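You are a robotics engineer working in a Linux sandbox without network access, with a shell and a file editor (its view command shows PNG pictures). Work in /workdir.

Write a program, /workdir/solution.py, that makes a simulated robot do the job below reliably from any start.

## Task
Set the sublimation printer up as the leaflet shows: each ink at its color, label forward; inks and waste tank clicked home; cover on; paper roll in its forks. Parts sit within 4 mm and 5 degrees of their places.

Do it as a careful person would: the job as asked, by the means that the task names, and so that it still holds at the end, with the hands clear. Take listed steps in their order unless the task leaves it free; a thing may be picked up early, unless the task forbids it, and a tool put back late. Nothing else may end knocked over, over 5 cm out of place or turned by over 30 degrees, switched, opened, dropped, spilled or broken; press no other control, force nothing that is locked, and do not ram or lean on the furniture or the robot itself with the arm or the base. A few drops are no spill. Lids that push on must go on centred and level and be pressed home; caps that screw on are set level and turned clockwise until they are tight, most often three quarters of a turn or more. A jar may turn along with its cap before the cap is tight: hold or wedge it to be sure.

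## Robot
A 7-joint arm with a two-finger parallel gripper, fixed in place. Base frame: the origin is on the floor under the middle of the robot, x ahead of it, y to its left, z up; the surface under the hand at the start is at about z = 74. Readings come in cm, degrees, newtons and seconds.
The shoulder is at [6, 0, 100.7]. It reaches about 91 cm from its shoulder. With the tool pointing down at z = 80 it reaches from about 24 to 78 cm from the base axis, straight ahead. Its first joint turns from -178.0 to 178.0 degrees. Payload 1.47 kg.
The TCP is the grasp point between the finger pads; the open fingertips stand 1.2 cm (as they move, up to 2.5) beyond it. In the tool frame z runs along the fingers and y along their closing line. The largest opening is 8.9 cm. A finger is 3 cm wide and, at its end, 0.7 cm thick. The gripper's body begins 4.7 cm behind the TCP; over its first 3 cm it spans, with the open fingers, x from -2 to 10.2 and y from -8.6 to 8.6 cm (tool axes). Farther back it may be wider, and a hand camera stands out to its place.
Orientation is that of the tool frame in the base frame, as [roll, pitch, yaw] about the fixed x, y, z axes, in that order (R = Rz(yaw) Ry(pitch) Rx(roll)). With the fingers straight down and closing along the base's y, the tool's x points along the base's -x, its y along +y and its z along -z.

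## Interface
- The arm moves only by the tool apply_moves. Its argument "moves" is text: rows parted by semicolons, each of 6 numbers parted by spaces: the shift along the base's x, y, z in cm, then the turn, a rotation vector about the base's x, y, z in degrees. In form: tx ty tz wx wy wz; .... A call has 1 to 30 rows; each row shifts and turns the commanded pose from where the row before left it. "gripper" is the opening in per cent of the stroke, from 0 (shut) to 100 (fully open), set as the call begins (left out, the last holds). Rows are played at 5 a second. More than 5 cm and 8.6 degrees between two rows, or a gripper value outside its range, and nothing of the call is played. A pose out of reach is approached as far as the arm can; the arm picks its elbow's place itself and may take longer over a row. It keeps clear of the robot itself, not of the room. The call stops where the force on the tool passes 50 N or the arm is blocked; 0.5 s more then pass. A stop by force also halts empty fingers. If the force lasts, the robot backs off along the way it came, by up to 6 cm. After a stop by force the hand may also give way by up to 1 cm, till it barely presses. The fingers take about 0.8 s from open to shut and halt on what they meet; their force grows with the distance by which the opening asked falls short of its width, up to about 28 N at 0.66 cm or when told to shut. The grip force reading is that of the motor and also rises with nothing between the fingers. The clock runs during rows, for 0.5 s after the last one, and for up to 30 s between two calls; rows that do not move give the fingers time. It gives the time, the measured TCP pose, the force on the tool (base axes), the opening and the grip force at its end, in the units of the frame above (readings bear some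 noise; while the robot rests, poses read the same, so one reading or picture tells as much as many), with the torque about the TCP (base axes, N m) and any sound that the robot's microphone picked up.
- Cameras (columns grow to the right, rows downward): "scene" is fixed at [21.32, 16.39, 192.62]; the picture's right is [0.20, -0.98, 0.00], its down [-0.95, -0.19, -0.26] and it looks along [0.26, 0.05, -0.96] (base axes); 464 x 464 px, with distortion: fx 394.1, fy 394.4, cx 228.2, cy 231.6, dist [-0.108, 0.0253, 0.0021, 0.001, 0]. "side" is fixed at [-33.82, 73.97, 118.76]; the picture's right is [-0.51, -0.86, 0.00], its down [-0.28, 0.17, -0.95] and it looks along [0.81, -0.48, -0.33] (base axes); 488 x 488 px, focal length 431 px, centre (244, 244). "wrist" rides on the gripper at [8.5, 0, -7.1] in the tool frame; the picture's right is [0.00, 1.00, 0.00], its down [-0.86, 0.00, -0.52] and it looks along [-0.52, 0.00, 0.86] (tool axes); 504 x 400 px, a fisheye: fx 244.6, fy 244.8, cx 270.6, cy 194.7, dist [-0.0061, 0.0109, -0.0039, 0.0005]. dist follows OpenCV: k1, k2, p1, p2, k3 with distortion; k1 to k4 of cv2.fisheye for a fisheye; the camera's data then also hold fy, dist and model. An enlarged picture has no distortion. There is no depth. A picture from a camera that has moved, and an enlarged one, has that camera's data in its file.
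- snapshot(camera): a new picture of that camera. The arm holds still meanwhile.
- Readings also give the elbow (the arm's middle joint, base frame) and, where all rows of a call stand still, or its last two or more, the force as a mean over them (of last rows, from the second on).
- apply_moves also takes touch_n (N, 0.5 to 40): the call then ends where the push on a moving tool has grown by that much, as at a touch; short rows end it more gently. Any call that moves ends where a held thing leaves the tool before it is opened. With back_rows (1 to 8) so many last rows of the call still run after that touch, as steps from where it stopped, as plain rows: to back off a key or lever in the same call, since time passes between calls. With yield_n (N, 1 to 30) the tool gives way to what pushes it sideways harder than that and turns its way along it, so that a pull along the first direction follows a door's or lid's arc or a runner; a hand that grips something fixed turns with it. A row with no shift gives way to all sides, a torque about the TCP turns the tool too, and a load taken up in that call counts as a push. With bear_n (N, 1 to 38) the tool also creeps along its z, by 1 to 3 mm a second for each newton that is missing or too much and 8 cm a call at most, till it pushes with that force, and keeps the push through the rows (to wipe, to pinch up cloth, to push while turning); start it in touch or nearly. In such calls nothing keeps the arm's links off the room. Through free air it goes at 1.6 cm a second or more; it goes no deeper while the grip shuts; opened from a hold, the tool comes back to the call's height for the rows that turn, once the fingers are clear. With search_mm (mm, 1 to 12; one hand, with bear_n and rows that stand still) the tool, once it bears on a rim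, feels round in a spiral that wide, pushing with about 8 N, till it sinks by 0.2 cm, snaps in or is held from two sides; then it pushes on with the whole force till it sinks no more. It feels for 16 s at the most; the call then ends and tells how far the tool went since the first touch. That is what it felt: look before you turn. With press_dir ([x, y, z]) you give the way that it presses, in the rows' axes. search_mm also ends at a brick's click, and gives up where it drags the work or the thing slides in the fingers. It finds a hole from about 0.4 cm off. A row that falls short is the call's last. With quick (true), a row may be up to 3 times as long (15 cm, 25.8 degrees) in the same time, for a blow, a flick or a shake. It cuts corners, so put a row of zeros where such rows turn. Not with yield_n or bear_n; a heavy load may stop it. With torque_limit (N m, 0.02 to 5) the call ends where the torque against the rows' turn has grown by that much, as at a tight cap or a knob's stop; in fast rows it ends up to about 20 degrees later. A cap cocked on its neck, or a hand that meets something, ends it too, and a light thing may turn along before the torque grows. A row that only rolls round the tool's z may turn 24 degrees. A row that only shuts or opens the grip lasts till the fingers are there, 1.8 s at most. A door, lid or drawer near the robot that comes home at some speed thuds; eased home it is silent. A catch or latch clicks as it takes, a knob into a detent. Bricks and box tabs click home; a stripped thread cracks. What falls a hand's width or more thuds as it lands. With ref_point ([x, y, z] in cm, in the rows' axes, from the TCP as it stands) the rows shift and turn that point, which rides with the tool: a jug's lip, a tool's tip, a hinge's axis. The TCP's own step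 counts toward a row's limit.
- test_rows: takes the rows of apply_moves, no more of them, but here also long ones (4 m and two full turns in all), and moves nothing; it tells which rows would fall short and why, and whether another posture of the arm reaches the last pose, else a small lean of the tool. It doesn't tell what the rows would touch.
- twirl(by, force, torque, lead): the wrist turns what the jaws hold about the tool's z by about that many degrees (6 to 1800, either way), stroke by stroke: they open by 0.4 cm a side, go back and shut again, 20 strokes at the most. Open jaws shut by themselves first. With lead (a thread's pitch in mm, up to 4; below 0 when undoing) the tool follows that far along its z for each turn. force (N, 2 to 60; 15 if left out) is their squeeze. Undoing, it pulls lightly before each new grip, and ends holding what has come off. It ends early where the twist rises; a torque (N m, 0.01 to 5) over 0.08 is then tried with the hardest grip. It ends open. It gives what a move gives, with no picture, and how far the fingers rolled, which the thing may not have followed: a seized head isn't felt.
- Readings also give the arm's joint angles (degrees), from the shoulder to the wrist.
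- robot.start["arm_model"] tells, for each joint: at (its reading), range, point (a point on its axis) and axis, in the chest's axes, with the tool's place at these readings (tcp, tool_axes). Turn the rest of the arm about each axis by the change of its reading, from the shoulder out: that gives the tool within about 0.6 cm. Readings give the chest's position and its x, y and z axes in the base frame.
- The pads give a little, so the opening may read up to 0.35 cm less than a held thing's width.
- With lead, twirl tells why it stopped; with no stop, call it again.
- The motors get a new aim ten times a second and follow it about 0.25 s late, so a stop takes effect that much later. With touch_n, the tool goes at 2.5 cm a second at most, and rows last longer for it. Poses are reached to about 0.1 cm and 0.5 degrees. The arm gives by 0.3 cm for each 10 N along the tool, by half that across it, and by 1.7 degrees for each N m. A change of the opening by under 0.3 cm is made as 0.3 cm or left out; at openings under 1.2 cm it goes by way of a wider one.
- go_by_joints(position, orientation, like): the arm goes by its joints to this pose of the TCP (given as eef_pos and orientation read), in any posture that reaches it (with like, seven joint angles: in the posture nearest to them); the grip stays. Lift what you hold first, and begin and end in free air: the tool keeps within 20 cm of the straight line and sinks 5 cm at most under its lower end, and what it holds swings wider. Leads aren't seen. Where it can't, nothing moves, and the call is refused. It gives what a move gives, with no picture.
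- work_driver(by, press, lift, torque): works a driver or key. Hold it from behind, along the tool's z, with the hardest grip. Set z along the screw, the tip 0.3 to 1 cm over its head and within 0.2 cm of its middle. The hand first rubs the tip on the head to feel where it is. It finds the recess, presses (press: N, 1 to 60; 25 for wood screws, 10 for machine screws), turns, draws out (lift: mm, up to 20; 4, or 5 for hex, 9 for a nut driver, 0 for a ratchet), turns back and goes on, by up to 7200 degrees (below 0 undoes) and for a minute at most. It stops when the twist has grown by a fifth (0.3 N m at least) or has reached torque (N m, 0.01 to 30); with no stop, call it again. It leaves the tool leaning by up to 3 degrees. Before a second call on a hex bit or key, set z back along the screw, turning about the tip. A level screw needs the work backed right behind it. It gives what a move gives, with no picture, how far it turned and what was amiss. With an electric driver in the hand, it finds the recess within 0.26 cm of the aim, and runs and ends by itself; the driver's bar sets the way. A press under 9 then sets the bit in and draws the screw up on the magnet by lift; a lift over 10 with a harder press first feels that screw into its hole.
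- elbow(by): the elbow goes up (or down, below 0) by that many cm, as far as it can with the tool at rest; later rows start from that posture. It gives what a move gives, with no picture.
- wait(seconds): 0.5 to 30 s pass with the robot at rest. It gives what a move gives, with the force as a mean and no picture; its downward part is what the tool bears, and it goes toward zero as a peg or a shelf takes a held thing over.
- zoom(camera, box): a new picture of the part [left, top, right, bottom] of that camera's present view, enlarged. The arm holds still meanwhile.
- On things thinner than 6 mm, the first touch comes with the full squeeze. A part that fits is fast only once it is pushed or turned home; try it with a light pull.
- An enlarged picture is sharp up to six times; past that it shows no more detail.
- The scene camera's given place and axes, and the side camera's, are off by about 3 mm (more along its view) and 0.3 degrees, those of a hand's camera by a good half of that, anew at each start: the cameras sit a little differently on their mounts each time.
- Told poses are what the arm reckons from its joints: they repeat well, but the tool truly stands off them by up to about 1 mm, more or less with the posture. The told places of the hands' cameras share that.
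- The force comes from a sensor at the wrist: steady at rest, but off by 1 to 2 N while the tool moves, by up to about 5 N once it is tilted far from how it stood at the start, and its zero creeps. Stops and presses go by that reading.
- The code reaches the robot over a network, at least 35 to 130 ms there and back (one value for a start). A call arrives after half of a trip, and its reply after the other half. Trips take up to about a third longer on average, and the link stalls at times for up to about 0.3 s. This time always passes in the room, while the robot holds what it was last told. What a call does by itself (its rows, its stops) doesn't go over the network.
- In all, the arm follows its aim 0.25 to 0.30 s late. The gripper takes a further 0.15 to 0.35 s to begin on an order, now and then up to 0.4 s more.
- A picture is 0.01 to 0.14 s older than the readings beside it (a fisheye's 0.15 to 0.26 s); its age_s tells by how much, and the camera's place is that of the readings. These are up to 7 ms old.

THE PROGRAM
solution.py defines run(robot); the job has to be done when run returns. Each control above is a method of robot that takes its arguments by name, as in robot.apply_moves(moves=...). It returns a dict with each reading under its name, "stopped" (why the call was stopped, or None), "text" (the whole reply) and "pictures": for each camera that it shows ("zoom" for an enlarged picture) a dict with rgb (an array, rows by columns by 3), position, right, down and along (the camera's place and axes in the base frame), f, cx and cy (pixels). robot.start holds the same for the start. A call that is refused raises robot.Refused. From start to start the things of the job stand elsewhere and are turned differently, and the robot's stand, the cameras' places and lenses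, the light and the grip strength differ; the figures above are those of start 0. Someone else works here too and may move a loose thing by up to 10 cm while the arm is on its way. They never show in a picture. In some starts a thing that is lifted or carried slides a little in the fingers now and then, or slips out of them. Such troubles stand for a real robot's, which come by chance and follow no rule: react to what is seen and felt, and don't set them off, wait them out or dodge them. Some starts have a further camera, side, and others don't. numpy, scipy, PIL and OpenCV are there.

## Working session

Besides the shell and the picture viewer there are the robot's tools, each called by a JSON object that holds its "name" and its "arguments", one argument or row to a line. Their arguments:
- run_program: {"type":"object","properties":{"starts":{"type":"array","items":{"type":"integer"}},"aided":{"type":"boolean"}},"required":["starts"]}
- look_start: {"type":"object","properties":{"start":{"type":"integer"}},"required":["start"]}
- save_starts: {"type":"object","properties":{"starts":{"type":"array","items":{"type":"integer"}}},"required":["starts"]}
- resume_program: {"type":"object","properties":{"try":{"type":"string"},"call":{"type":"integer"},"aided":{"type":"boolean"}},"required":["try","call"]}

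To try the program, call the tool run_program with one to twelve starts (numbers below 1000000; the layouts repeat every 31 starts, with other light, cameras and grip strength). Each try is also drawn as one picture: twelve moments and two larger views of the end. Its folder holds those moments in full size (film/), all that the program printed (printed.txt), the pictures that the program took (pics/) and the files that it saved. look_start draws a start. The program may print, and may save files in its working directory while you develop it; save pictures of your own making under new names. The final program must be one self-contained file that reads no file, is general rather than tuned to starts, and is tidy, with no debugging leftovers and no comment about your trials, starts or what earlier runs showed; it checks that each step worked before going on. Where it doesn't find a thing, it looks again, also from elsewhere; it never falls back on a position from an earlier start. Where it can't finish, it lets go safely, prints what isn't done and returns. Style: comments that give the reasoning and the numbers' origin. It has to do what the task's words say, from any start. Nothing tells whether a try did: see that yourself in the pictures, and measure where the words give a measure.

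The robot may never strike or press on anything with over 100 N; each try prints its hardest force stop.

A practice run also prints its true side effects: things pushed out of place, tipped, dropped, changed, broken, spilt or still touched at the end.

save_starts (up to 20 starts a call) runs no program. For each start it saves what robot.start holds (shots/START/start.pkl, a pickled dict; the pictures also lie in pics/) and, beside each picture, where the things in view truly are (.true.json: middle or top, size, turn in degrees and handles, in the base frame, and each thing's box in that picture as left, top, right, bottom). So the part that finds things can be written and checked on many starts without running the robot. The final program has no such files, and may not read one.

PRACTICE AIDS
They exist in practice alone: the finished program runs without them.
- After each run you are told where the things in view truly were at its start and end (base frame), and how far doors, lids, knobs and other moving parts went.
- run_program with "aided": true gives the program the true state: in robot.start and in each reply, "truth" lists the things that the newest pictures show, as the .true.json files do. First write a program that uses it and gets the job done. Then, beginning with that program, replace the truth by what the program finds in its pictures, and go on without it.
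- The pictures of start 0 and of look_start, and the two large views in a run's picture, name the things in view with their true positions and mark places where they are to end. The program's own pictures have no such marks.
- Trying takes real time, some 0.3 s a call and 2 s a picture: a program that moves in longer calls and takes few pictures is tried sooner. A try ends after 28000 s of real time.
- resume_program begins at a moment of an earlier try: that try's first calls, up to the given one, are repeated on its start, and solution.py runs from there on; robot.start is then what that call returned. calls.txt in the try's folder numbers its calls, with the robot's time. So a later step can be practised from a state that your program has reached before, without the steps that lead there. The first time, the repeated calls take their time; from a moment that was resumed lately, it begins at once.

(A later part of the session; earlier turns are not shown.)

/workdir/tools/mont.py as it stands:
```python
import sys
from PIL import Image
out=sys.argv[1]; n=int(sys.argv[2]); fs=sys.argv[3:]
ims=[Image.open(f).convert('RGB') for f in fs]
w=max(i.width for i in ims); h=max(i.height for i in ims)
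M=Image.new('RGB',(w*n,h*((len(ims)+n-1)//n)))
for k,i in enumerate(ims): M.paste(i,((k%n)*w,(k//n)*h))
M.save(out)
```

```bash
cd /workdir; cut -c1-420 runs/005_start1/printed.txt | head -70; ls runs/005_start1/pics/*.png;  python3 tools/mont.py /tmp/a.png 3 $(ls runs/005_start1/pics/*.png | grep -v /000_)
```

```text
/workdir/runs/005_start1 True 2 3.13.15 (main, Aug  5 2026, 12:25:43) [GCC 15.3.0]
['Refused', 'start']
[{'name': 'ink bay cover', 'centre': [40.6, 50.4, 76.9], 'size': [13.0, 6.8, 5.9], 'yaw': 137.0, 'tilt': 0, 'foot_top_z': [74.0, 79.9]}, {'name': 'transfer paper roll', 'centre': [72.8, -7.6, 77.7], 'size': [27.6, 5.6, 5.6], 'yaw': 72.0, 'tilt': 0, 'foot_top_z': [74.9, 80.5]}, {'name': 'waste ink tank', 'centre': [54.0, -3.3, 76.9], 'size': [5.0, 5.6, 5.8], 'yaw': -88.0, 'tilt': 0, 'foot_top_z': [74.0, 79.8]}, {'name
1.205786943435669 ['stopped', 'text', 'time', 'eef_pos', 'orientation', 'wrist_force', 'ft_torque', 'width', 'grasp_force', 'joint angles', 'elbow', "joints allow a turn about the tool's z of", 'chest position', 'chest axes', 'truth', 'pictures'] []
time: 2.3
eef_pos: [52.6, 18.57, 105.92]
orientation: [179.9, -31.1, -134.8]
wrist_force: [0.0, -0.1, -0.2]
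ft_torque: [0.0, 0.01, -0.02]
width: 8.89
grasp_force: 0.0
joint angles: [6.6, 42.5, 44.1, 48.3, -32.8, 128.3, 171.2]
elbow: [27.98, 6.31, 119.81]
joints allow a turn about the tool's z of: [10.0, -360.0]
chest position: [-0.0, -0.01, 100.69]
chest axes: [[1.0, 0.0002, 0.0], [-0.0002, 1.0, 0.0], [0.0, 0.0, 1.0]]
taken ['stopped', 'text', 'taken', 'truth', 'pictures']
0.96 times; it has an f, cx and cy of its own (504, 504, 3) {'position': array([ 50.07,  15.97, 116.27]), 'right': array([-0.7101,  0.7041,  0.0014]), 'down': array([0.7041, 0.7101, 0.0009]), 'along': array([-4.0e-04,  1.7e-03, -1.0e+00]), 'f': 234.1, 'cx': 253.2, 'cy': 239.8, 'age_s': 0.223}
0.7658636569976807 ['stopped', 'text', 'time', 'eef_pos', 'orientation', 'wrist_force', 'ft_torque', 'width', 'grasp_force', 'joint angles', 'elbow', "joints allow a turn about the tool's z of", 'chest position', 'chest axes', 'truth', 'pictures'] []
time: 3.9
eef_pos: [45.6, 25.56, 94.03]
orientation: [-179.8, -0.2, -135.0]
wrist_force: [0.2, 0.1, 0.2]
ft_torque: [-0.01, 0.02, 0.0]
width: 8.89
grasp_force: 0.0
joint angles: [-19.3, 3.4, 53.1, 119.0, -3.4, 59.2, 170.4]
elbow: [12.0, 2.3, 129.82]
joints allow a turn about the tool's z of: [0.0, -360.0]
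chest position: [-0.0, -0.02, 100.69]
chest axes: [[1.0, 0.0, 0.0], [0.0, 1.0, 0.0], [0.0, 0.0, 1.0]]
{'position': array([ 39.55,  19.63, 101.01]), 'right': array([-0.7087,  0.7055, -0.0014]), 'down': array([0.604 , 0.6078, 0.5155]), 'along': array([ 0.3645,  0.3645, -0.8569]), 'f': 214.6, 'cx': 460.0, 'cy': 460.0, 'age_s': 0.227}
would fall short: row 1 (row 1: the arm is stretched; short by 34.4 cm and 0.0 degrees; no clear posture reaches the last pose from here)
{'stopped': None, 'text': 'every row is in reach', 'every row is in reach': '', 'truth': [{'name': 'ink bay cover', 'centre': [40.6, 50.4, 76.9], 'size': [13.0, 6.8, 5.9], 'yaw': 137.0, 'tilt': 0, 'foot_top_z': [74.0, 79.9]}, {'name': 'transfer paper roll', 'centre': [72.8, -7.6, 77.7], 'size': [27.6, 5.6, 5.6], 'yaw': 72.0, 'tilt': 0, 'foot_top_z': [74.9, 80.5]}, {'name': 'waste ink tank', 'centre': [54.0, -3.3, 76.
time: 6.8
eef_pos: [45.03, -0.01, 104.97]
orientation: [-179.9, 0.2, -179.9]
wrist_force: [-0.3, -0.2, -0.1]
ft_torque: [0.03, -0.04, 0.0]
width: 8.89
grasp_force: 0.1
joint angles: [-102.3, -71.0, 54.2, 115.2, 55.4, 111.0, 129.5]
elbow: [15.89, 25.19, 113.1]
chest position: [-0.0, -0.02, 100.69]
chest axes: [[1.0, -0.0001, 0.0], [0.0001, 1.0, 0.0], [0.0, 0.0, 1.0]]
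time: 8.8
eef_pos: [45.01, 0.01, 104.98]
orientation: [-179.9, 0.2, -179.9]
wrist_force: [0.0, 0.0, -0.3]
mean force: [-0.05, -0.01, -0.15]
ft_torque: [0.01, 0.0, 0.0]
width: 0.0
grasp_force: 23.0
joint angles: [-102.2, -70.9, 54.2, 115.2, 55.4, 111.0, 129.6]
elbow: [15.8, 25.2, 113.21]
joints allow a turn about the tool's z of: [60.0, -350.0]
chest position: [-0.0, -0.02, 100.69]
chest axes: [[1.0, 0.0, 0.0], [0.0, 1.0, 0.0], [0.0, 0.0, 1.0]]
[{'name': 'ink bay cover', 'centre': [40.6, 50.4, 76.9], 'size': [13.0, 6.8, 5.9], 'yaw': 137.0, 'tilt': 0, 'foot_top_z': [74.0, 79.9]}, {'name': 'transfer paper roll', 'centre': [72.8, -7.6, 77.7], 'size': [27.6, 5.6, 5.6], 'yaw': 72.0, 'tilt': 0, 'foot_top_z': [74.9, 80.5]}, {'name': 'waste ink tank', 'centre': [54.0, -3.3, 76.9], 'size': [5.0, 5.6, 5.8], 'yaw': -88.0, 'tilt': 0, 'foot_top_z': [74.0, 79.8]}, {'name
runs/005_start1/pics/000_scene.png
runs/005_start1/pics/000_side.png
runs/005_start1/pics/000_wrist.png
runs/005_start1/pics/002_wrist.png
runs/005_start1/pics/003_zoom.png
runs/005_start1/pics/005_wrist.png
runs/005_start1/pics/006_zoom.png
runs/005_start1/pics/007_zoom.png
runs/005_start1/pics/013_wrist.png
runs/005_start1/pics/014_side.png
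```

View /tmp/a.png

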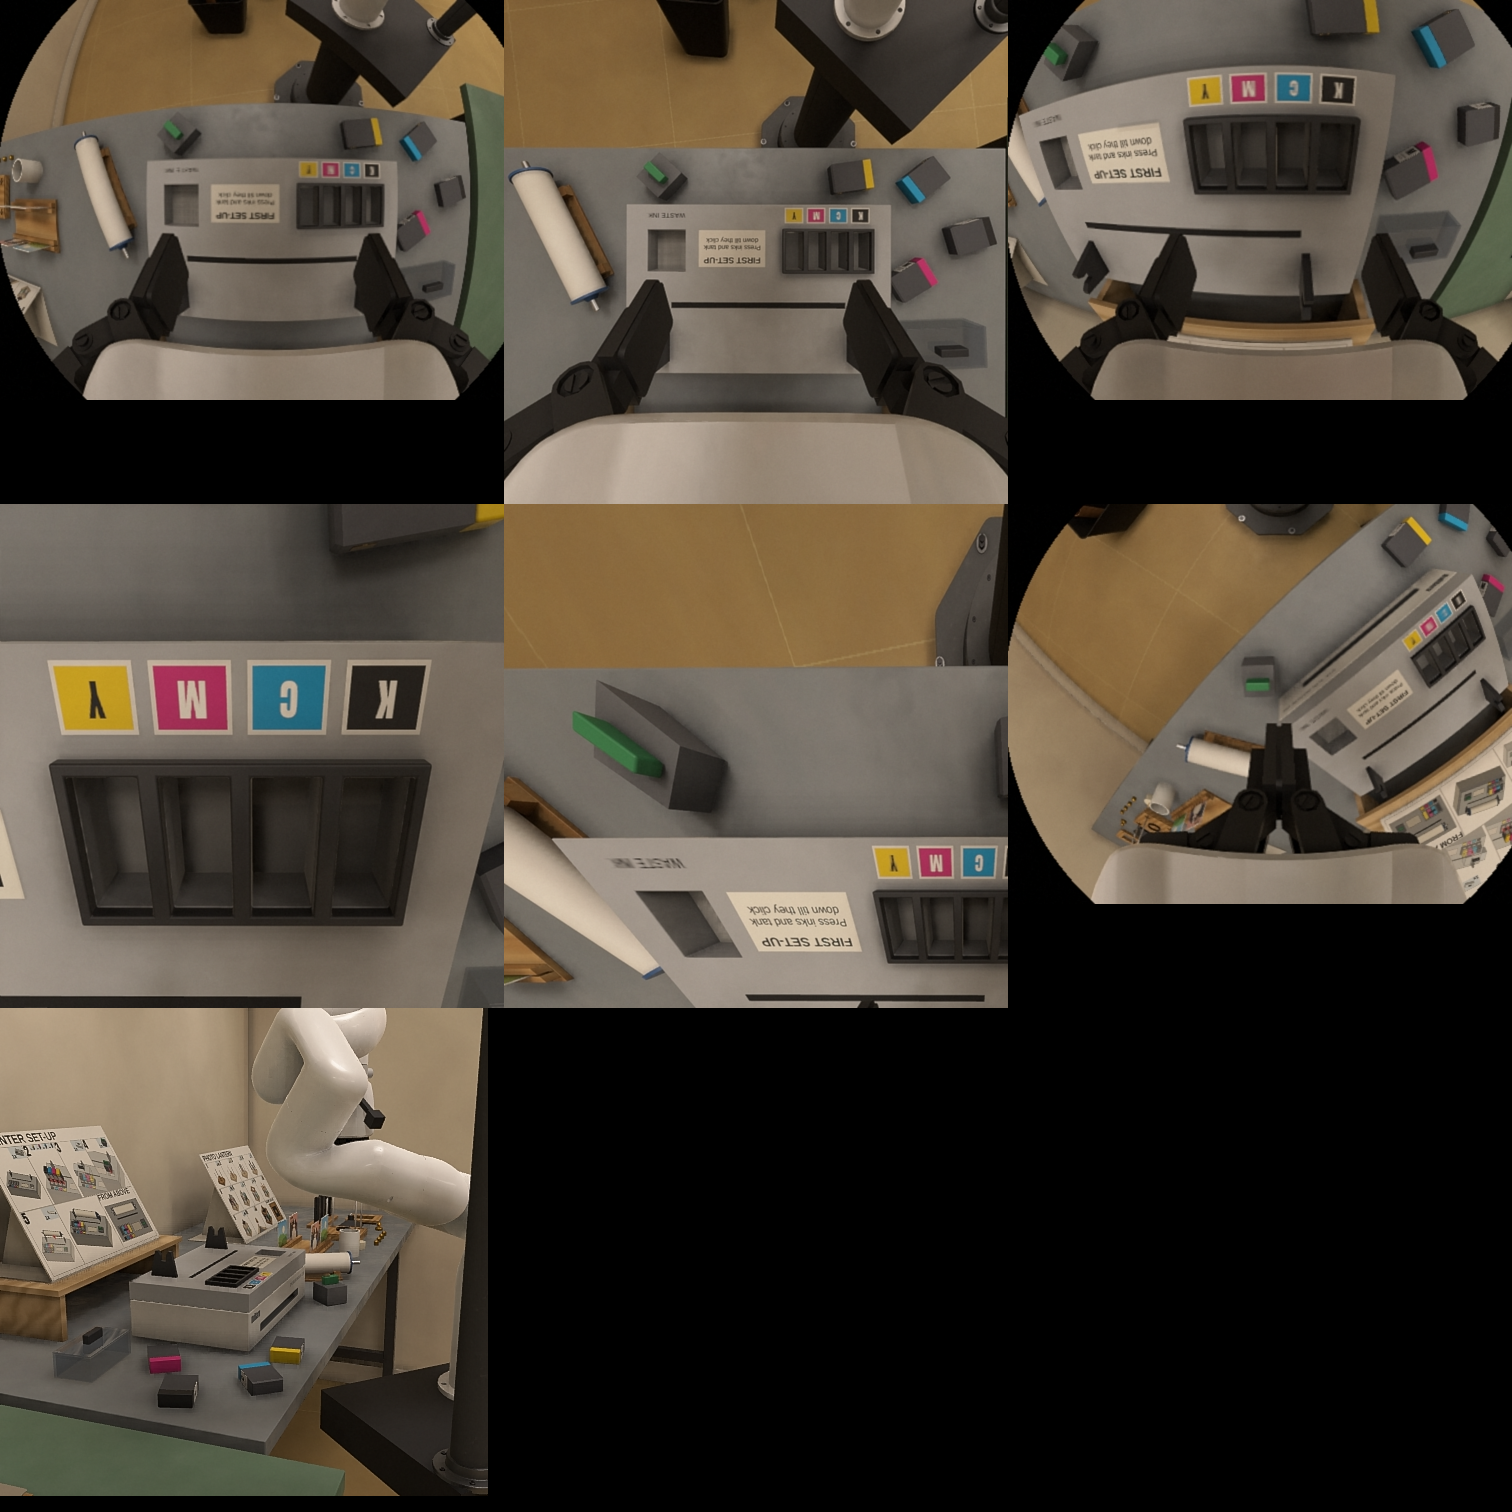

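```bash
cd /workdir; cat > tools/dev.py <<'E'
import numpy as np, cv2, json, pickle, time
from scipy.spatial.transform import Rotation as Rot
EX,EY,EZ=np.eye(3)
def rv(axis,deg): return Rot.from_rotvec(np.radians(deg)*np.asarray(axis,float)).as_matrix()
def T(R=None,p=(0,0,0)):
    M=np.eye(4); M[:3,3]=p
    if R is not None: M[:3,:3]=R
    return M
def inv(M): return T(M[:3,:3].T,-M[:3,:3].T@M[:3,3])
def ap(M,P): return np.asarray(P,float)@M[:3,:3].T+M[:3,3]
def pose(r): return T(Rot.from_euler('xyz',r['orientation'],degrees=True).as_matrix(),r['eef_pos'])
def rows(A,B,step=4,turn=8):
    w=np.degrees(Rot.from_matrix(B[:3,:3]@A[:3,:3].T).as_rotvec()); d=B[:3,3]-A[:3,3]
    n=int(max(1,np.ceil(np.linalg.norm(d)/step),np.ceil(np.linalg.norm(w)/turn)))
    return ';'.join([' '.join('%.4f'%v for v in np.r_[d,w]/n)]*n)
def frame(z,y):
    z=np.asarray(z,float); z=z/np.linalg.norm(z); y=np.asarray(y,float); y=y-z*(y@z); y/=np.linalg.norm(y)
    return np.c_[np.cross(y,z),y,z]
class Kin:
    def __init__(s,start):
        m=start['arm_model']; C=T(np.array(start['chest axes']).T,start['chest position'])
        s.q0=np.array(m['at']); s.lim=np.array(m['range']); s.pt=ap(C,m['point']); s.ax=np.array(m['axis'])@C[:3,:3].T
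        s.ax/=np.linalg.norm(s.ax,axis=1)[:,None]
        s.tool=pose(start)
    def fk(s,q):
        M=np.eye(4); P=[];A=[]
        for i in range(7):
            P.append(ap(M,s.pt[i])); A.append(M[:3,:3]@s.ax[i])
            R=cv2.Rodrigues(s.ax[i]*np.radians(q[i]-s.q0[i]))[0]
            M=M@T(R,s.pt[i]-R@s.pt[i])
        return M@s.tool,np.array(P),np.array(A)
    def ik(s,G,q,pref=None,n=80):
        q=np.array(q,float)
        for it in range(n):
            M,P,A=s.fk(q)
            e=np.r_[(G[:3,3]-M[:3,3])/30,cv2.Rodrigues(G[:3,:3]@M[:3,:3].T)[0].ravel()]
            J=np.r_[np.cross(A,M[:3,3]-P).T/30,A.T]
            Ji=J.T@np.linalg.inv(J@J.T+1e-4*np.eye(6))
            dq=np.degrees(Ji@e)
            if it<n-10: dq+=(np.eye(7)-Ji@J)@(-0.3*q*np.array([0,0,1,0,0.3,0,0]))
            dq*=min(1,20/np.abs(dq).max())
            q=np.clip(q+dq,s.lim[:,0]+3,s.lim[:,1]-3)
        return q,np.linalg.norm(e)
    def solve(s,G,qn):
        best=None
        az=np.degrees(np.arctan2(G[1,3],G[0,3]-6))
        for q5 in (0,90,-90):
          for q7 in (-120,0,120):
            q,e=s.ik(G,[az,0,0,90,q5,80,q7],n=40)
            if e<2e-3:
                c=np.abs(q-qn).sum()*0.2+abs(q[2])+abs(q[4])*.5
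                if best is None or c<best[0]: best=(c,q)
        return None if best is None else best[1]
class Dev:
    def __init__(s,robot,start=None):
        s.robot=robot; s.r=robot.start; s.kin=Kin(start or robot.start); s.shots=[]
    @property
    def P(s): return pose(s.r)
    def go(s,G,step=4,turn=8,**k):
        s.r=s.robot.apply_moves(moves=rows(s.P,G,step,turn),**k)
        if s.r['stopped']: print('STOP',s.r['stopped'])
        return s.r
    def grip(s,pc):
        s.r=s.robot.apply_moves(moves='0 0 0 0 0 0',gripper=pc); return s.r
    def jump(s,G):
        q=s.kin.solve(G,np.array(s.r['joint angles']))
        if q is None: print('no ik'); return False
        try: s.r=s.robot.go_by_joints(position=list(map(float,G[:3,3])),orientation=list(map(float,Rot.from_matrix(G[:3,:3]).as_euler('xyz',degrees=True))),like=list(map(float,q)))
        except s.robot.Refused as e:
            print('refused',e); return False
        print('jump',np.round(q),np.round(np.array(s.r['joint angles'])-q,1),s.r['time'],s.r['stopped'])
        return True
    def shot(s,cam,box=None,tag=''):
        r=s.robot.snapshot(camera=cam) if box is None else s.robot.zoom(camera=cam,box=[float(b) for b in box])
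        p=dict(list(r['pictures'].values())[0]); p['tool']=s.P; p['tag']=tag; p['cam']=cam; p['width']=s.r['width']; p['truth']=r.get('truth'); p['q']=s.r['joint angles']
        s.shots.append(p); return p
    def around(s,cam,c,rad,tag=''):
        p=dict(s.robot.start['pictures'][cam]) if not hasattr(s,'st') else dict(s.st['pictures'][cam])
        if cam=='wrist':
            st=getattr(s,'st',s.robot.start)
            D=s.P@inv(pose(st)); p['position']=ap(D,p['position'])
            for k in('right','down','along'): p[k]=D[:3,:3]@p[k]
        u=proj(p,np.array([c],float))[0]; h=rad/np.linalg.norm(c-p['position'])*p['f']
        H,W=p['rgb'].shape[:2]
        return s.shot(cam,[max(0,u[0]-h),max(0,u[1]-h),min(W,u[0]+h),min(H,u[1]+h)],tag)
    def save(s): pickle.dump(s.shots,open('shots.pkl','wb'))
def proj(p,P):
    d=np.asarray(P,float)-p['position']; x=d@p['right']; y=d@p['down']; z=d@p['along']
    m=p.get('model')
    if m=='fisheye':
        r=np.hypot(x,y)+1e-9; t=np.arctan2(r,z); k=p['dist']; td=t*(1+k[0]*t**2+k[1]*t**4+k[2]*t**6+k[3]*t**8); a,b=x/r*td,y/r*td
    else:
        a,b=x/z,y/z
        if m=='radial':
            k=p['dist']; r2=a*a+b*b; g=1+k[0]*r2+k[1]*r2**2+k[4]*r2**3
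            a,b=a*g+2*k[2]*a*b+k[3]*(r2+2*a*a),b*g+k[2]*(r2+2*b*b)+2*k[3]*a*b
    return np.stack([p['cx']+p['f']*a,p['cy']+p.get('fy',p['f'])*b],-1)
def ortho(p,M,x0,x1,y0,y1,res,grid=1):
    xs=np.arange(x0,x1,1/res); ys=np.arange(y1,y0,-1/res)
    X,Y=np.meshgrid(xs,ys); u=proj(p,ap(M,np.stack([X,Y,0*X],-1))).astype(np.float32)-0.5
    im=cv2.remap(p['rgb'],u[...,0],u[...,1],cv2.INTER_CUBIC)
    if grid:
        o=im.copy()
        for x in np.arange(np.ceil(x0/grid)*grid,x1,grid):
            c=int(round((x-x0)*res)); cv2.line(o,(c,0),(c,9999),(0,255,0) if round(x/grid)%5 else (255,0,0),1)
        for y in np.arange(np.ceil(y0/grid)*grid,y1,grid):
            c=int(round((y1-y)*res)); cv2.line(o,(0,c),(9999,c),(0,255,0) if round(y/grid)%5 else (255,0,0),1)
        im=cv2.addWeighted(im,.75,o,.25,0)
        for x in np.arange(np.ceil(x0/grid)*grid,x1,grid):
            if round(x/grid)%5==0: cv2.putText(im,'%g'%x,(int((x-x0)*res)+2,12),0,.4,(255,255,0))
        for y in np.arange(np.ceil(y0/grid)*grid,y1,grid):
            if round(y/grid)%5==0: cv2.putText(im,'%g'%y,(2,int((y1-y)*res)-2),0,.4,(255,255,0))
    return im
def save(f,im): cv2.imwrite(f,im[...,::-1])
def mont(ims,n):
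    h=max(i.shape[0] for i in ims); w=max(i.shape[1] for i in ims)
    M=np.zeros((h*((len(ims)+n-1)//n),w*n,3),np.uint8)
    for k,i in enumerate(ims): M[(k//n)*h:(k//n)*h+i.shape[0],(k%n)*w:(k%n)*w+i.shape[1]]=i if i.ndim==3 else i[...,None]
    return M
CAM=T(np.c_[[0,1,0],[-0.856,0,-0.517],[-0.517,0,0.856]],[8.5,0,-7.1])
def look(eye,target,right):
    z=np.asarray(target,float)-eye; z/=np.linalg.norm(z); x=np.asarray(right,float); x=x-z*(x@z); x/=np.linalg.norm(x)
    G=T(np.c_[x,np.cross(z,x),z],eye)@inv(CAM); u,_,v=np.linalg.svd(G[:3,:3]); G[:3,:3]=u@v; return G
E
cat > solution.py <<'E'
import sys; sys.path.insert(0,'/workdir/tools')
from dev import *
def run(robot):
    d=Dev(robot)
    # hand seen from the scene camera
    c=np.array([48,5,110.])
    a=c-robot.start['pictures']['scene']['position']; a/=np.linalg.norm(a)
    z=np.array([0,1.,0]); z-=a*(z@a); z/=np.linalg.norm(z)
    for name,y in (('xup',np.cross(z,-a)),('yup',a)):
        G=T(frame(z,y),c); print(name,np.round(G,2))
        d.jump(G); d.go(G)
        d.around('scene',ap(d.P,[0,0,-13]),22,name+'wide')
        for g in (100,60,25,0):
            d.grip(g); print(g,d.r['width'],d.r['grasp_force'])
            d.around('scene',ap(d.P,[2,0,-3]),11,name+str(g))
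    G=T(frame(-EZ,EY),[40,0,105]); d.jump(G)
    d.grip(100)
    Pr=T(rv(EZ,-45),[54.7,20.7,74])
    for eye,tg,rad in (([-10,-8,28],[-10,-5,9],8),([-10,-16,25],[-10,-5,9],8),([12,-8,28],[12,-5,9],6),([12,-16,25],[12,-5,9],6),([0,-12,34],[0,-4,9],9)):
        G=look(ap(Pr,eye),ap(Pr,tg)+ap(T(Pr[:3,:3]),[0,3,0]),-Pr[:3,0]); d.jump(G); d.go(G)
        d.around('wrist',ap(Pr,tg),rad,'pr'); d.shot('wrist',[100,10,440,300],'prwide')
    for eye,tg,rad,right in (([-2,6,24],[-12,6,13],5,EY*-1),([2,6,24],[12,6,13],5,EY)):
        G=look(ap(Pr,eye),ap(Pr,tg),Pr[:3,:3]@-right); d.jump(T(G[:3,:3],G[:3,3]+EZ*8)); d.go(G)
        d.around('wrist',ap(Pr,tg),rad,'fork'); d.shot('wrist',[100,10,440,300],'forkwide'); d.go(T(G[:3,:3],G[:3,3]+EZ*8))
    d.save()
E
```

```text
(no output)
```

{"name": "run_program", "arguments": {
  "starts": [1]
}}

```text
start 1: the program ran to its end; ended at 59 s after 53 calls; force stops 0; side effects: none; picture: runs/006_start1/film.png
truly, at the start (base frame, cm): ink bay cover middle [40.6, 50.4, 76.9], turned 137.0 degrees; transfer paper roll middle [72.8, -7.6, 77.7], turned 72.0 degrees; waste ink tank middle [54.0, -3.3, 76.9], turned -88.0 degrees; black ink cartridge middle [23.1, 41.7, 75.1], turned -28.0 degrees; cyan ink cartridge middle [21.9, 29.0, 75.1], turned 173.0 degrees; magenta ink cartridge middle [35.9, 39.9, 75.1], turned -13.0 degrees; yellow ink cartridge middle [30.6, 19.6, 75.1], turned -37.0 degrees; roll cradle middle [72.8, -7.6, 75.1], turned -18.0 degrees; sublimation printer middle [54.7, 20.7, 81.8], turned -45.0 degrees
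truly, at the end (base frame, cm): ink bay cover middle [40.6, 50.4, 76.9], turned 137.0 degrees; transfer paper roll middle [72.8, -7.6, 77.7], turned 72.0 degrees; waste ink tank middle [54.0, -3.3, 76.9], turned -88.0 degrees; black ink cartridge middle [23.1, 41.7, 75.1], turned -28.0 degrees; cyan ink cartridge middle [21.9, 29.0, 75.1], turned 173.0 degrees; magenta ink cartridge middle [35.9, 39.9, 75.1], turned -13.0 degrees; yellow ink cartridge middle [30.6, 19.6, 75.1], turned -37.0 degrees; sublimation printer middle [54.7, 20.7, 81.8], turned -45.0 degrees; leaflet middle [78.9, 45.7, 97.3], turned -45.0 degrees; roll cradle middle [72.8, -7.6, 75.1], turned -18.0 degrees
xup [[-4.5e-01  8.9e-01  4.0e-02  4.8e+01]
 [ 8.0e-02  0.0e+00  1.0e+00  5.0e+00]
 [ 8.9e-01  4.5e-01 -7.0e-02  1.1e+02]
 [ 0.0e+00  0.0e+00  0.0e+00  1.0e+00]]
jump [ -29.    4.    0.  120.   71.  109. -155.] [-0.8  0.   0.8  0.1  0.1 -0.1  0. ] 7.0 None
100 8.89 0.0
60 5.26 0.0
25 2.18 0.0
0 0.0 22.7
yup [[ 8.9e-01  4.5e-01  4.0e-02  4.8e+01]
 [ 0.0e+00 -8.0e-02  1.0e+00  5.0e+00]
 [ 4.5e-01 -8.9e-01 -7.0e-02  1.1e+02]
 [ 0.0e+00  0.0e+00  0.0e+00  1.0e+00]]
jump [-29.   4.   0. 120.  71. 109. -65.] [ 0.7  0.3 -0.7 -0.2  0.   0.3 -0.1] 15.7 None
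100 8.89 0.1
60 5.26 0.0
25 2.18 0.0
0 0.0 22.8
no ik
jump [ 35.  16.  -0. 101.  -3.  76. 170.] [-0.1 -0.1  0.1  0.   0.1  0.  -0.3] 29.9 None
/workdir/tools/dev.py:41: RuntimeWarning: divide by zero encountered in scalar divide
  dq*=min(1,20/np.abs(dq).max())
jump [ 31. -10.  -0. 137.   3.  44. 164.] [ 1.   0.  -1.1 -0.  -0.4  0.2  0.5] 32.5 None
jump [ 14.  32.  -0.  78.  -7.  82. 151.] [ 2.2 -0.  -3.1  0.1  1.5 -0.1 -0.9] 35.6 None
jump [  6.   8.   0. 115.   8.  49. 136.] [ 2.5 -0.  -2.7 -0.1  0.7  0.3 -0.5] 38.2 None
jump [ 22.   8.  -0. 101.  -3.  78. 158.] [-3.1 -0.1  3.5  0.1 -0.5  0.   0.3] 40.6 None
jump [   4.   52.    9.   63.   52.  110. -125.] [-1.2  0.3  2.  -0.  -1.1 -0.7  0.5] 48.0 None
jump [ 46.  28.  -7. 103. -78.  73. 129.] [ 0.8 -0.1 -0.9  0.2  0.2 -0.3 -0.1] 56.3 None
```

```bash
cd /workdir; cat > /tmp/v.py <<'E'
import sys; sys.path.insert(0,'/workdir/tools')
from dev import *
S=pickle.load(open('runs/006_start1/shots.pkl','rb'))
ims=[]
for p in S[:10]:
    if p['tag'].startswith('xup'): M=p['tool']@T(np.c_[EY,EZ,EX])
    else: M=p['tool']@T(np.c_[EX,EZ,-EY])
    if 'wide' in p['tag']: ims.append(ortho(p,M,-17,17,-34,4,13))
    elif p['tag'] in('xup100','xup25','yup100','yup0'): ims.append(ortho(p,M,-10,12,-13,4,28))
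save('/tmp/a.png',mont(ims,3))
E
python3 /tmp/v.py
```

```text
(no output)
```

View /tmp/a.png

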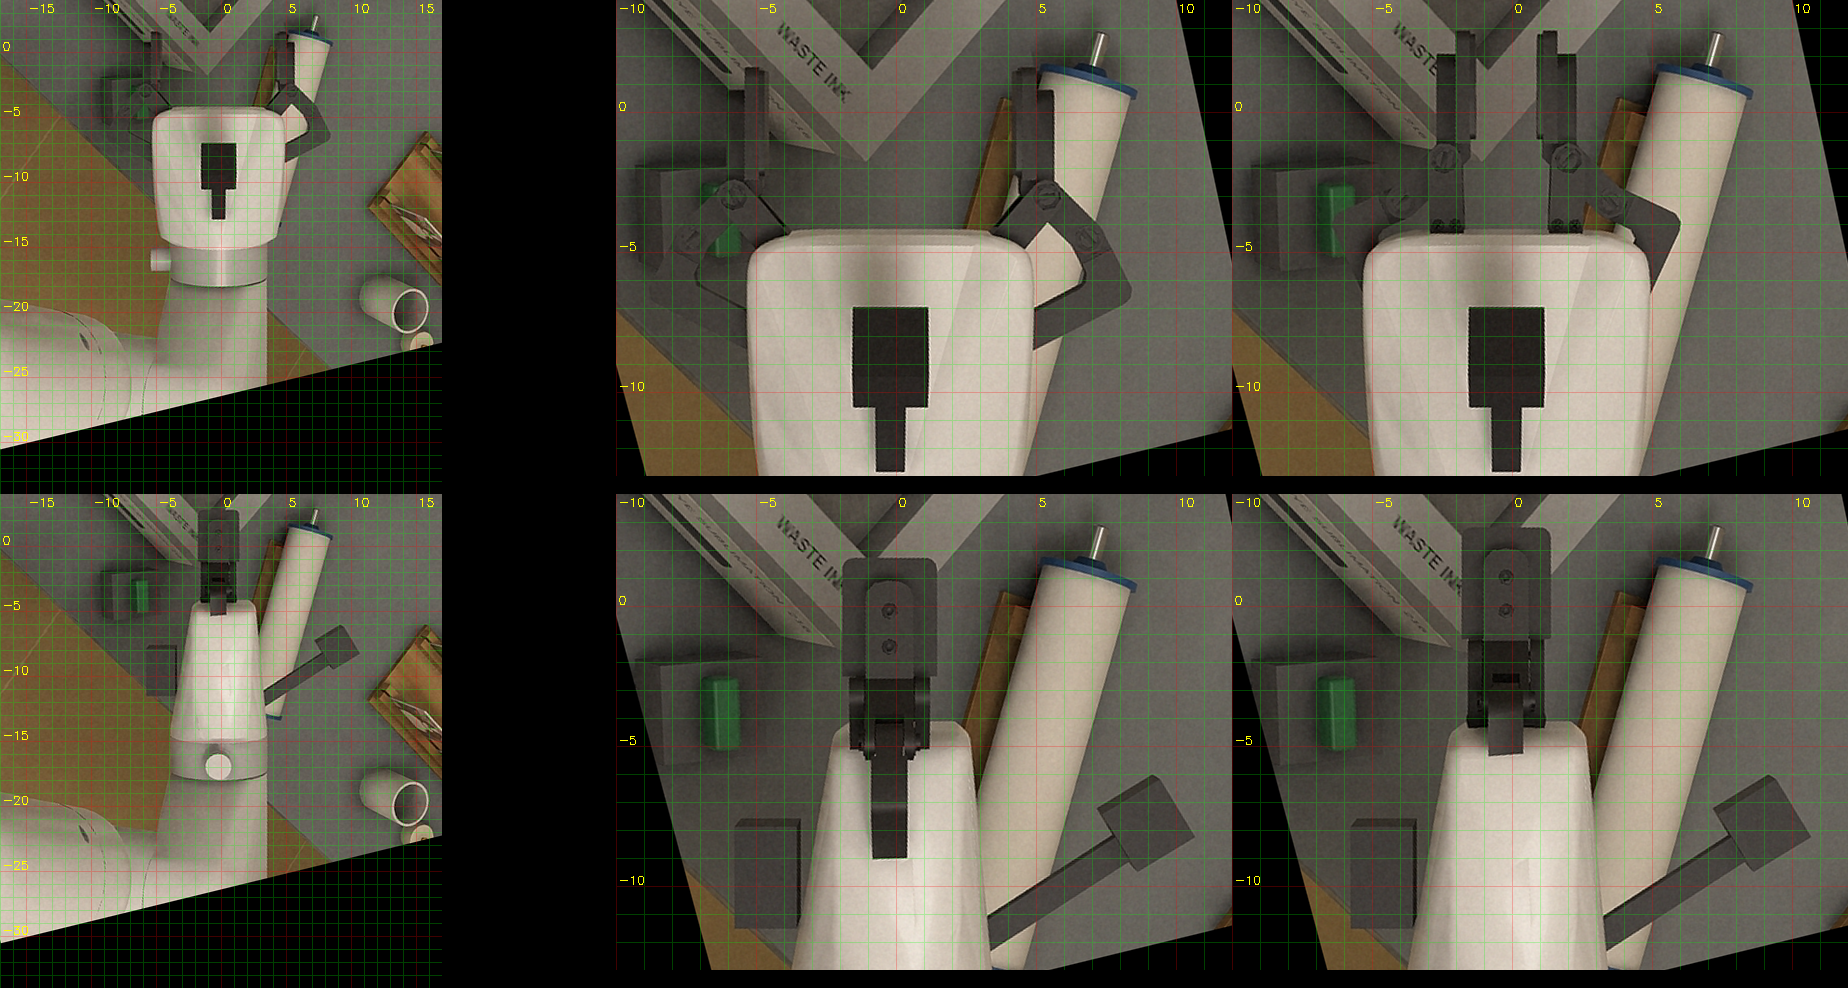

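```bash
cd /workdir; cat > /tmp/v.py <<'E'
import sys; sys.path.insert(0,'/workdir/tools')
from dev import *
S=pickle.load(open('runs/006_start1/shots.pkl','rb'))
print([(i,p['tag']) for i,p in enumerate(S)])
save('/tmp/a.png',mont([S[i]['rgb'] for i in (10,12,14,16,20,22)],3))
Pr=T(rv(EZ,-45),np.array([24,53.3,0])@rv(EZ,-45).T+[0,0,74])
print(Pr)
save('/tmp/b.png',mont([ortho(S[i],Pr@T(None,[0,0,9.5]),-20,20,-13,13,22) for i in (11,13,15,17)],2))
E
python3 /tmp/v.py
```

```text
[(0, 'xupwide'), (1, 'xup100'), (2, 'xup60'), (3, 'xup25'), (4, 'xup0'), (5, 'yupwide'), (6, 'yup100'), (7, 'yup60'), (8, 'yup25'), (9, 'yup0'), (10, 'pr'), (11, 'prwide'), (12, 'pr'), (13, 'prwide'), (14, 'pr'), (15, 'prwide'), (16, 'pr'), (17, 'prwide'), (18, 'pr'), (19, 'prwide'), (20, 'fork'), (21, 'forkwide'), (22, 'fork'), (23, 'forkwide')]
[[ 0.70710678  0.70710678  0.         54.65935419]
 [-0.70710678  0.70710678  0.         20.71822869]
 [ 0.          0.          1.         74.        ]
 [ 0.          0.          0.          1.        ]]
```

View /tmp/a.png

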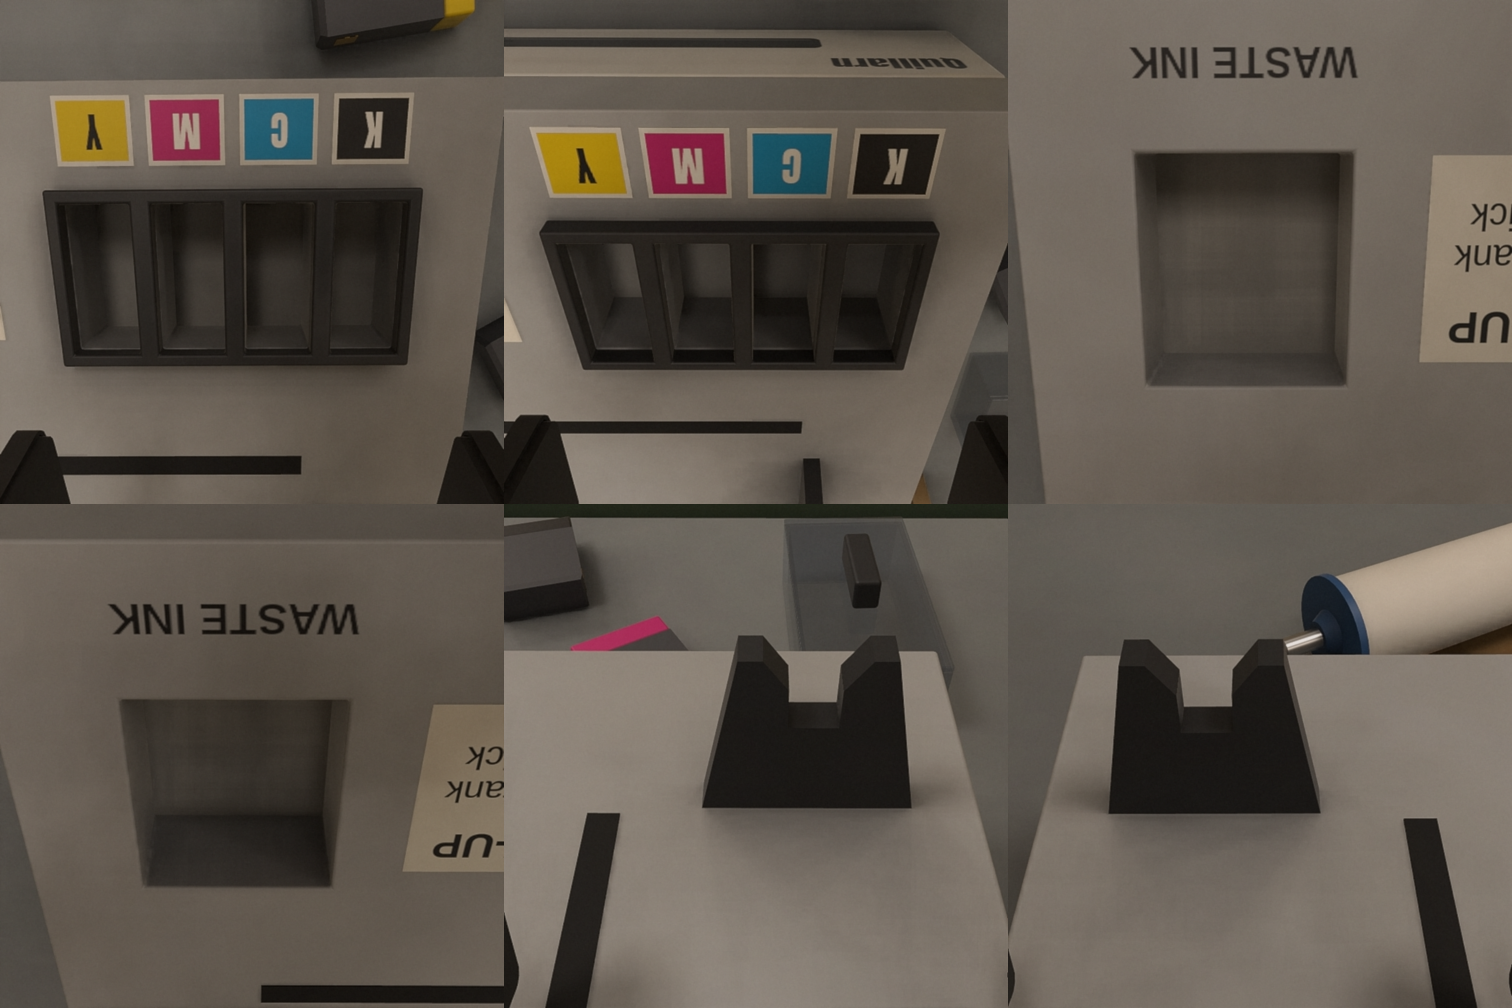

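View /tmp/b.png

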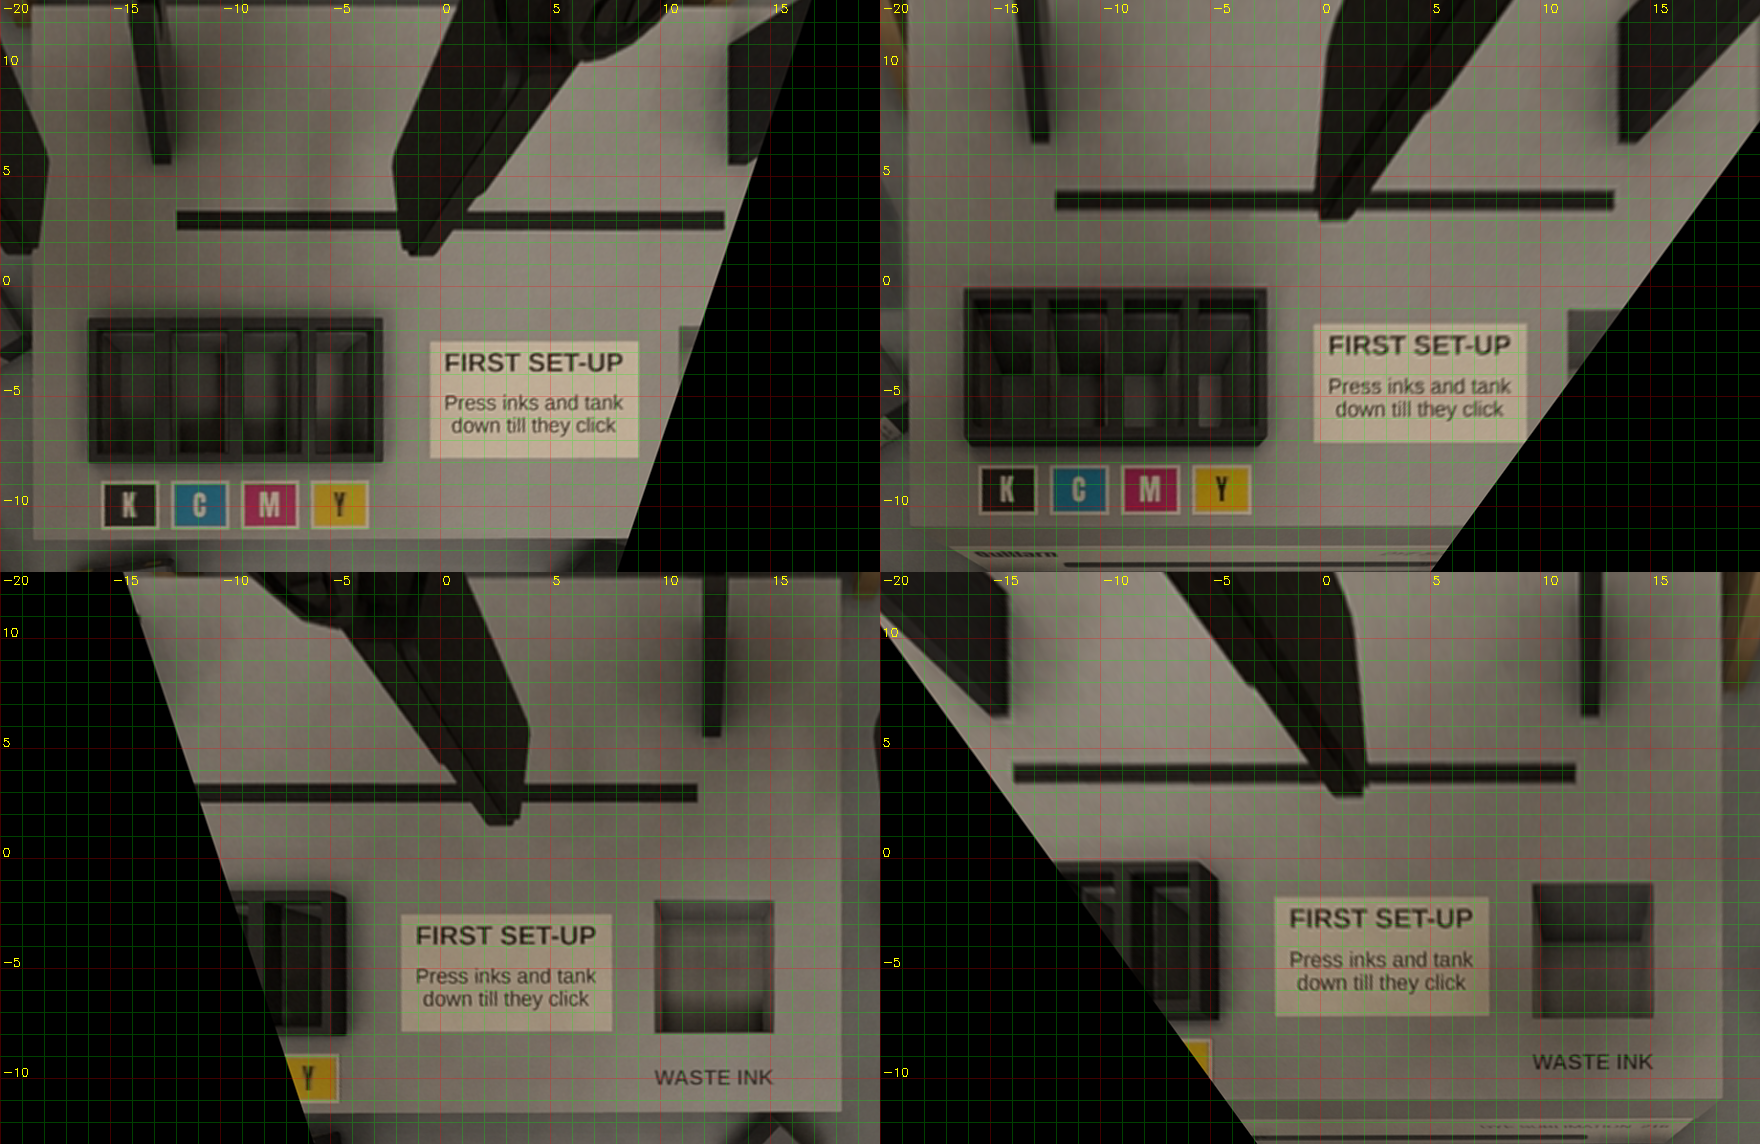

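```bash
cd /workdir; cat > tools/geo.py <<'E'
from dev import *
from scipy.optimize import least_squares
from scipy.ndimage import map_coordinates, gaussian_filter
def rect(x0,x1,y0,y1,z,m=0.1,sides='lrfb'):
    E={'l':[[x0,y0+m,z],[x0,y1-m,z]],'r':[[x1,y0+m,z],[x1,y1-m,z]],'f':[[x0+m,y0,z],[x1-m,y0,z]],'b':[[x0+m,y1,z],[x1-m,y1,z]]}
    return [E[s] for s in sides]
def D6(v): return T(Rot.from_rotvec(np.radians(v[3:6])).as_matrix(),v[:3])
def moved(p,D):
    q=dict(p); q['position']=ap(D,p['position'])
    for k in('right','down','along'): q[k]=D[:3,:3]@p[k]
    return q
def samples(E,n=12):
    E=np.array(E,float); t=((np.arange(n)+.5)/n)[None,:,None]
    return (E[:,None,0]*(1-t)+E[:,None,1]*t).reshape(-1,3),np.repeat(E[:,1]-E[:,0],n,0)
def search(p,P,Dv,R):
    u=proj(p,P); t=proj(p,P+Dv*1e-3)-u; t/=np.linalg.norm(t,axis=1)[:,None]; n=np.c_[-t[:,1],t[:,0]]
    s=np.arange(-R-1,R+1.01,.5); a=np.arange(-3,4)
    g=(u[:,None,None]+s[None,:,None,None]*n[:,None,None]+a[None,None,:,None]*t[:,None,None]-.5).astype(np.float32)
    im=cv2.GaussianBlur(p['rgb'].astype(np.float32),(0,0),.7)
    pr=cv2.remap(im,g[...,0].reshape(len(u),-1),g[...,1].reshape(len(u),-1),cv2.INTER_LINEAR).reshape(len(u),len(s),7,3).mean(2)
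    G=np.linalg.norm(pr[:,2:]-pr[:,:-2],axis=2); s=s[1:-1]
    k=np.clip((G*np.exp(-(s/R)**2)).argmax(1),1,len(s)-2); i=np.arange(len(u))
    for _ in range(2): k=np.clip(k+(G[i,k+1]>G[i,k])-(G[i,k-1]>G[i,k]).astype(int),1,len(s)-2)
    a,b,c=G[i,k-1],G[i,k],G[i,k+1]; o=s[k]+.5*np.clip(.5*(a-c)/np.minimum(a-2*b+c,-1e-6),-1,1)
    H,W=im.shape[:2]
    ok=(u[:,0]>R+3)&(u[:,1]>R+3)&(u[:,0]<W-R-3)&(u[:,1]<H-R-3)&(b>1.5)&((P-p['position'])@p['along']>2)
    return u+n*o[:,None],n,ok
def draw(p,E,sc=1,col=(0,255,0)):
    im=cv2.resize(p['rgb'],None,fx=sc,fy=sc,interpolation=cv2.INTER_CUBIC)
    im=np.clip(im*1.5,0,255).astype(np.uint8)
    P,_=samples(E,14)
    for u in proj(p,P):
        if np.abs(u).max()<3000: cv2.circle(im,tuple(np.round((u*sc-.5)*16).astype(int)),12,col,-1,cv2.LINE_AA,4)
    return im
E
cat > /tmp/v.py <<'E'
import sys; sys.path.insert(0,'/workdir/tools')
from geo import *
S=pickle.load(open('runs/006_start1/shots.pkl','rb'))[10:]
Pr=T(rv(EZ,-45),np.array([24,53.3,0])@rv(EZ,-45).T+[0,0,74])
g=dict(z=10.5,lx=-14.0,pitch=3.0,lw=1.1,ly0=-10.7,ly1=-8.9,sx0=-1,sx1=8,sy0=-7.7,sy1=-2.7,wx0=9.9,wx1=15.1,wy0=-7.9,wy1=-2.1,kx=11.8,ky0=2.0,ky1=2.8,bx0=-15.8,bx1=-3.2,by0=-8,by1=-2,bz=11.3,ow=1.2,oy0=-7.6,oy1=-2.4,ox=-14.0,fx=12.2,fy0=4.8,fy1=9.2)
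def model(g):
    z=g['z'];E=rect(-18,18,-11.5,11.5,z)
    for i in range(4):
        x=g['lx']+i*g['pitch']; E+=rect(x-g['lw'],x+g['lw'],g['ly0'],g['ly1'],z)
        x=g['ox']+i*g['pitch']; E+=rect(x-g['ow'],x+g['ow'],g['oy0'],g['oy1'],g['bz'],sides='lrb')
    E+=rect(g['sx0'],g['sx1'],g['sy0'],g['sy1'],z)+rect(g['wx0'],g['wx1'],g['wy0'],g['wy1'],z)+rect(-g['kx'],g['kx'],g['ky0'],g['ky1'],z)
    E+=rect(g['bx0'],g['bx1'],g['by0'],g['by1'],g['bz'],sides='lb')+rect(g['bx0'],g['bx1'],g['by0'],g['by1'],z,sides='f')
    return E
K=list(g); x=np.r_[list(g.values()),np.zeros(6),np.zeros(7*3)]
def cams(x): return [moved(p,inv(Pr)@T(None,x[len(K)+6+i//2*3:][:3])@p['tool']@D6(x[len(K):len(K)+6])@inv(p['tool'])) for i,p in enumerate(S)]
x0=x.copy()
for R in (.3,.25,.2,.12,.1,.06,.06):
    C=cams(x); P,Dv=samples(model(dict(zip(K,x)))); obs=[search(c,P,Dv,max(2,R*c['f']/20)) for c in C]
    def res(x):
        P,_=samples(model(dict(zip(K,x))))
        return np.r_[np.concatenate([((proj(c,P)-u)*n).sum(1)[ok] for c,(u,n,ok) in zip(cams(x),obs)]),(x-x0)[:len(K)]*(30 if R>.22 else 2),x[len(K):len(K)+6]*3,x[len(K)+6:]*30]
    r=least_squares(res,x,loss='soft_l1',f_scale=.5,max_nfev=15); x=r.x; print(R,np.median(np.abs(r.fun)))
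print({k:round(float(v),3) for k,v in zip(K,x)}); print(x[len(K):].round(3).reshape(-1,3))
C=cams(x); pickle.dump(C,open('/tmp/C.pkl','wb'))
E=model(dict(zip(K,x)))
save('/tmp/a.png',mont([draw(C[i],E,1.6) for i in (0,2,4,8)],2))
save('/tmp/b.png',mont([np.clip(ortho(C[10],T(np.c_[EY,EZ,EX],[-12.3,0,0]),3,11,9,17,80)*2.,0,255).astype(np.uint8),np.clip(ortho(C[12],T(np.c_[EY,EZ,EX],[12.3,0,0]),3,11,9,17,80)*2.,0,255).astype(np.uint8)],2))
E
python3 /tmp/v.py
```

```text
0.3 0.29772305459447224
0.25 0.24511114391823544
0.2 0.23416651095994834
0.12 0.24460651843410874
0.1 0.24733695979302361
0.06 0.24860836875722891
0.06 0.2502820883581237
{'z': 10.711, 'lx': -13.851, 'pitch': 3.018, 'lw': 1.103, 'ly0': -10.917, 'ly1': -9.112, 'sx0': -0.884, 'sx1': 8.143, 'sy0': -8.007, 'sy1': -2.989, 'wx0': 9.962, 'wx1': 15.109, 'wy0': -8.082, 'wy1': -2.357, 'kx': 11.846, 'ky0': 1.811, 'ky1': 2.64, 'bx0': -15.42, 'bx1': -3.2, 'by0': -8.204, 'by1': -2.208, 'bz': 11.434, 'ow': 1.192, 'oy0': -7.6, 'oy1': -2.612, 'ox': -13.851, 'fx': 12.2, 'fy0': 4.8, 'fy1': 9.2}
[[ 0.229 -0.06  -0.182]
 [ 0.128  0.027  0.115]
 [-0.021  0.029 -0.   ]
 [ 0.004 -0.027  0.   ]
 [ 0.047 -0.011 -0.028]
 [ 0.096 -0.011 -0.019]
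 [ 0.011 -0.003  0.045]
 [ 0.075  0.032 -0.004]
 [-0.04  -0.007  0.025]]
```

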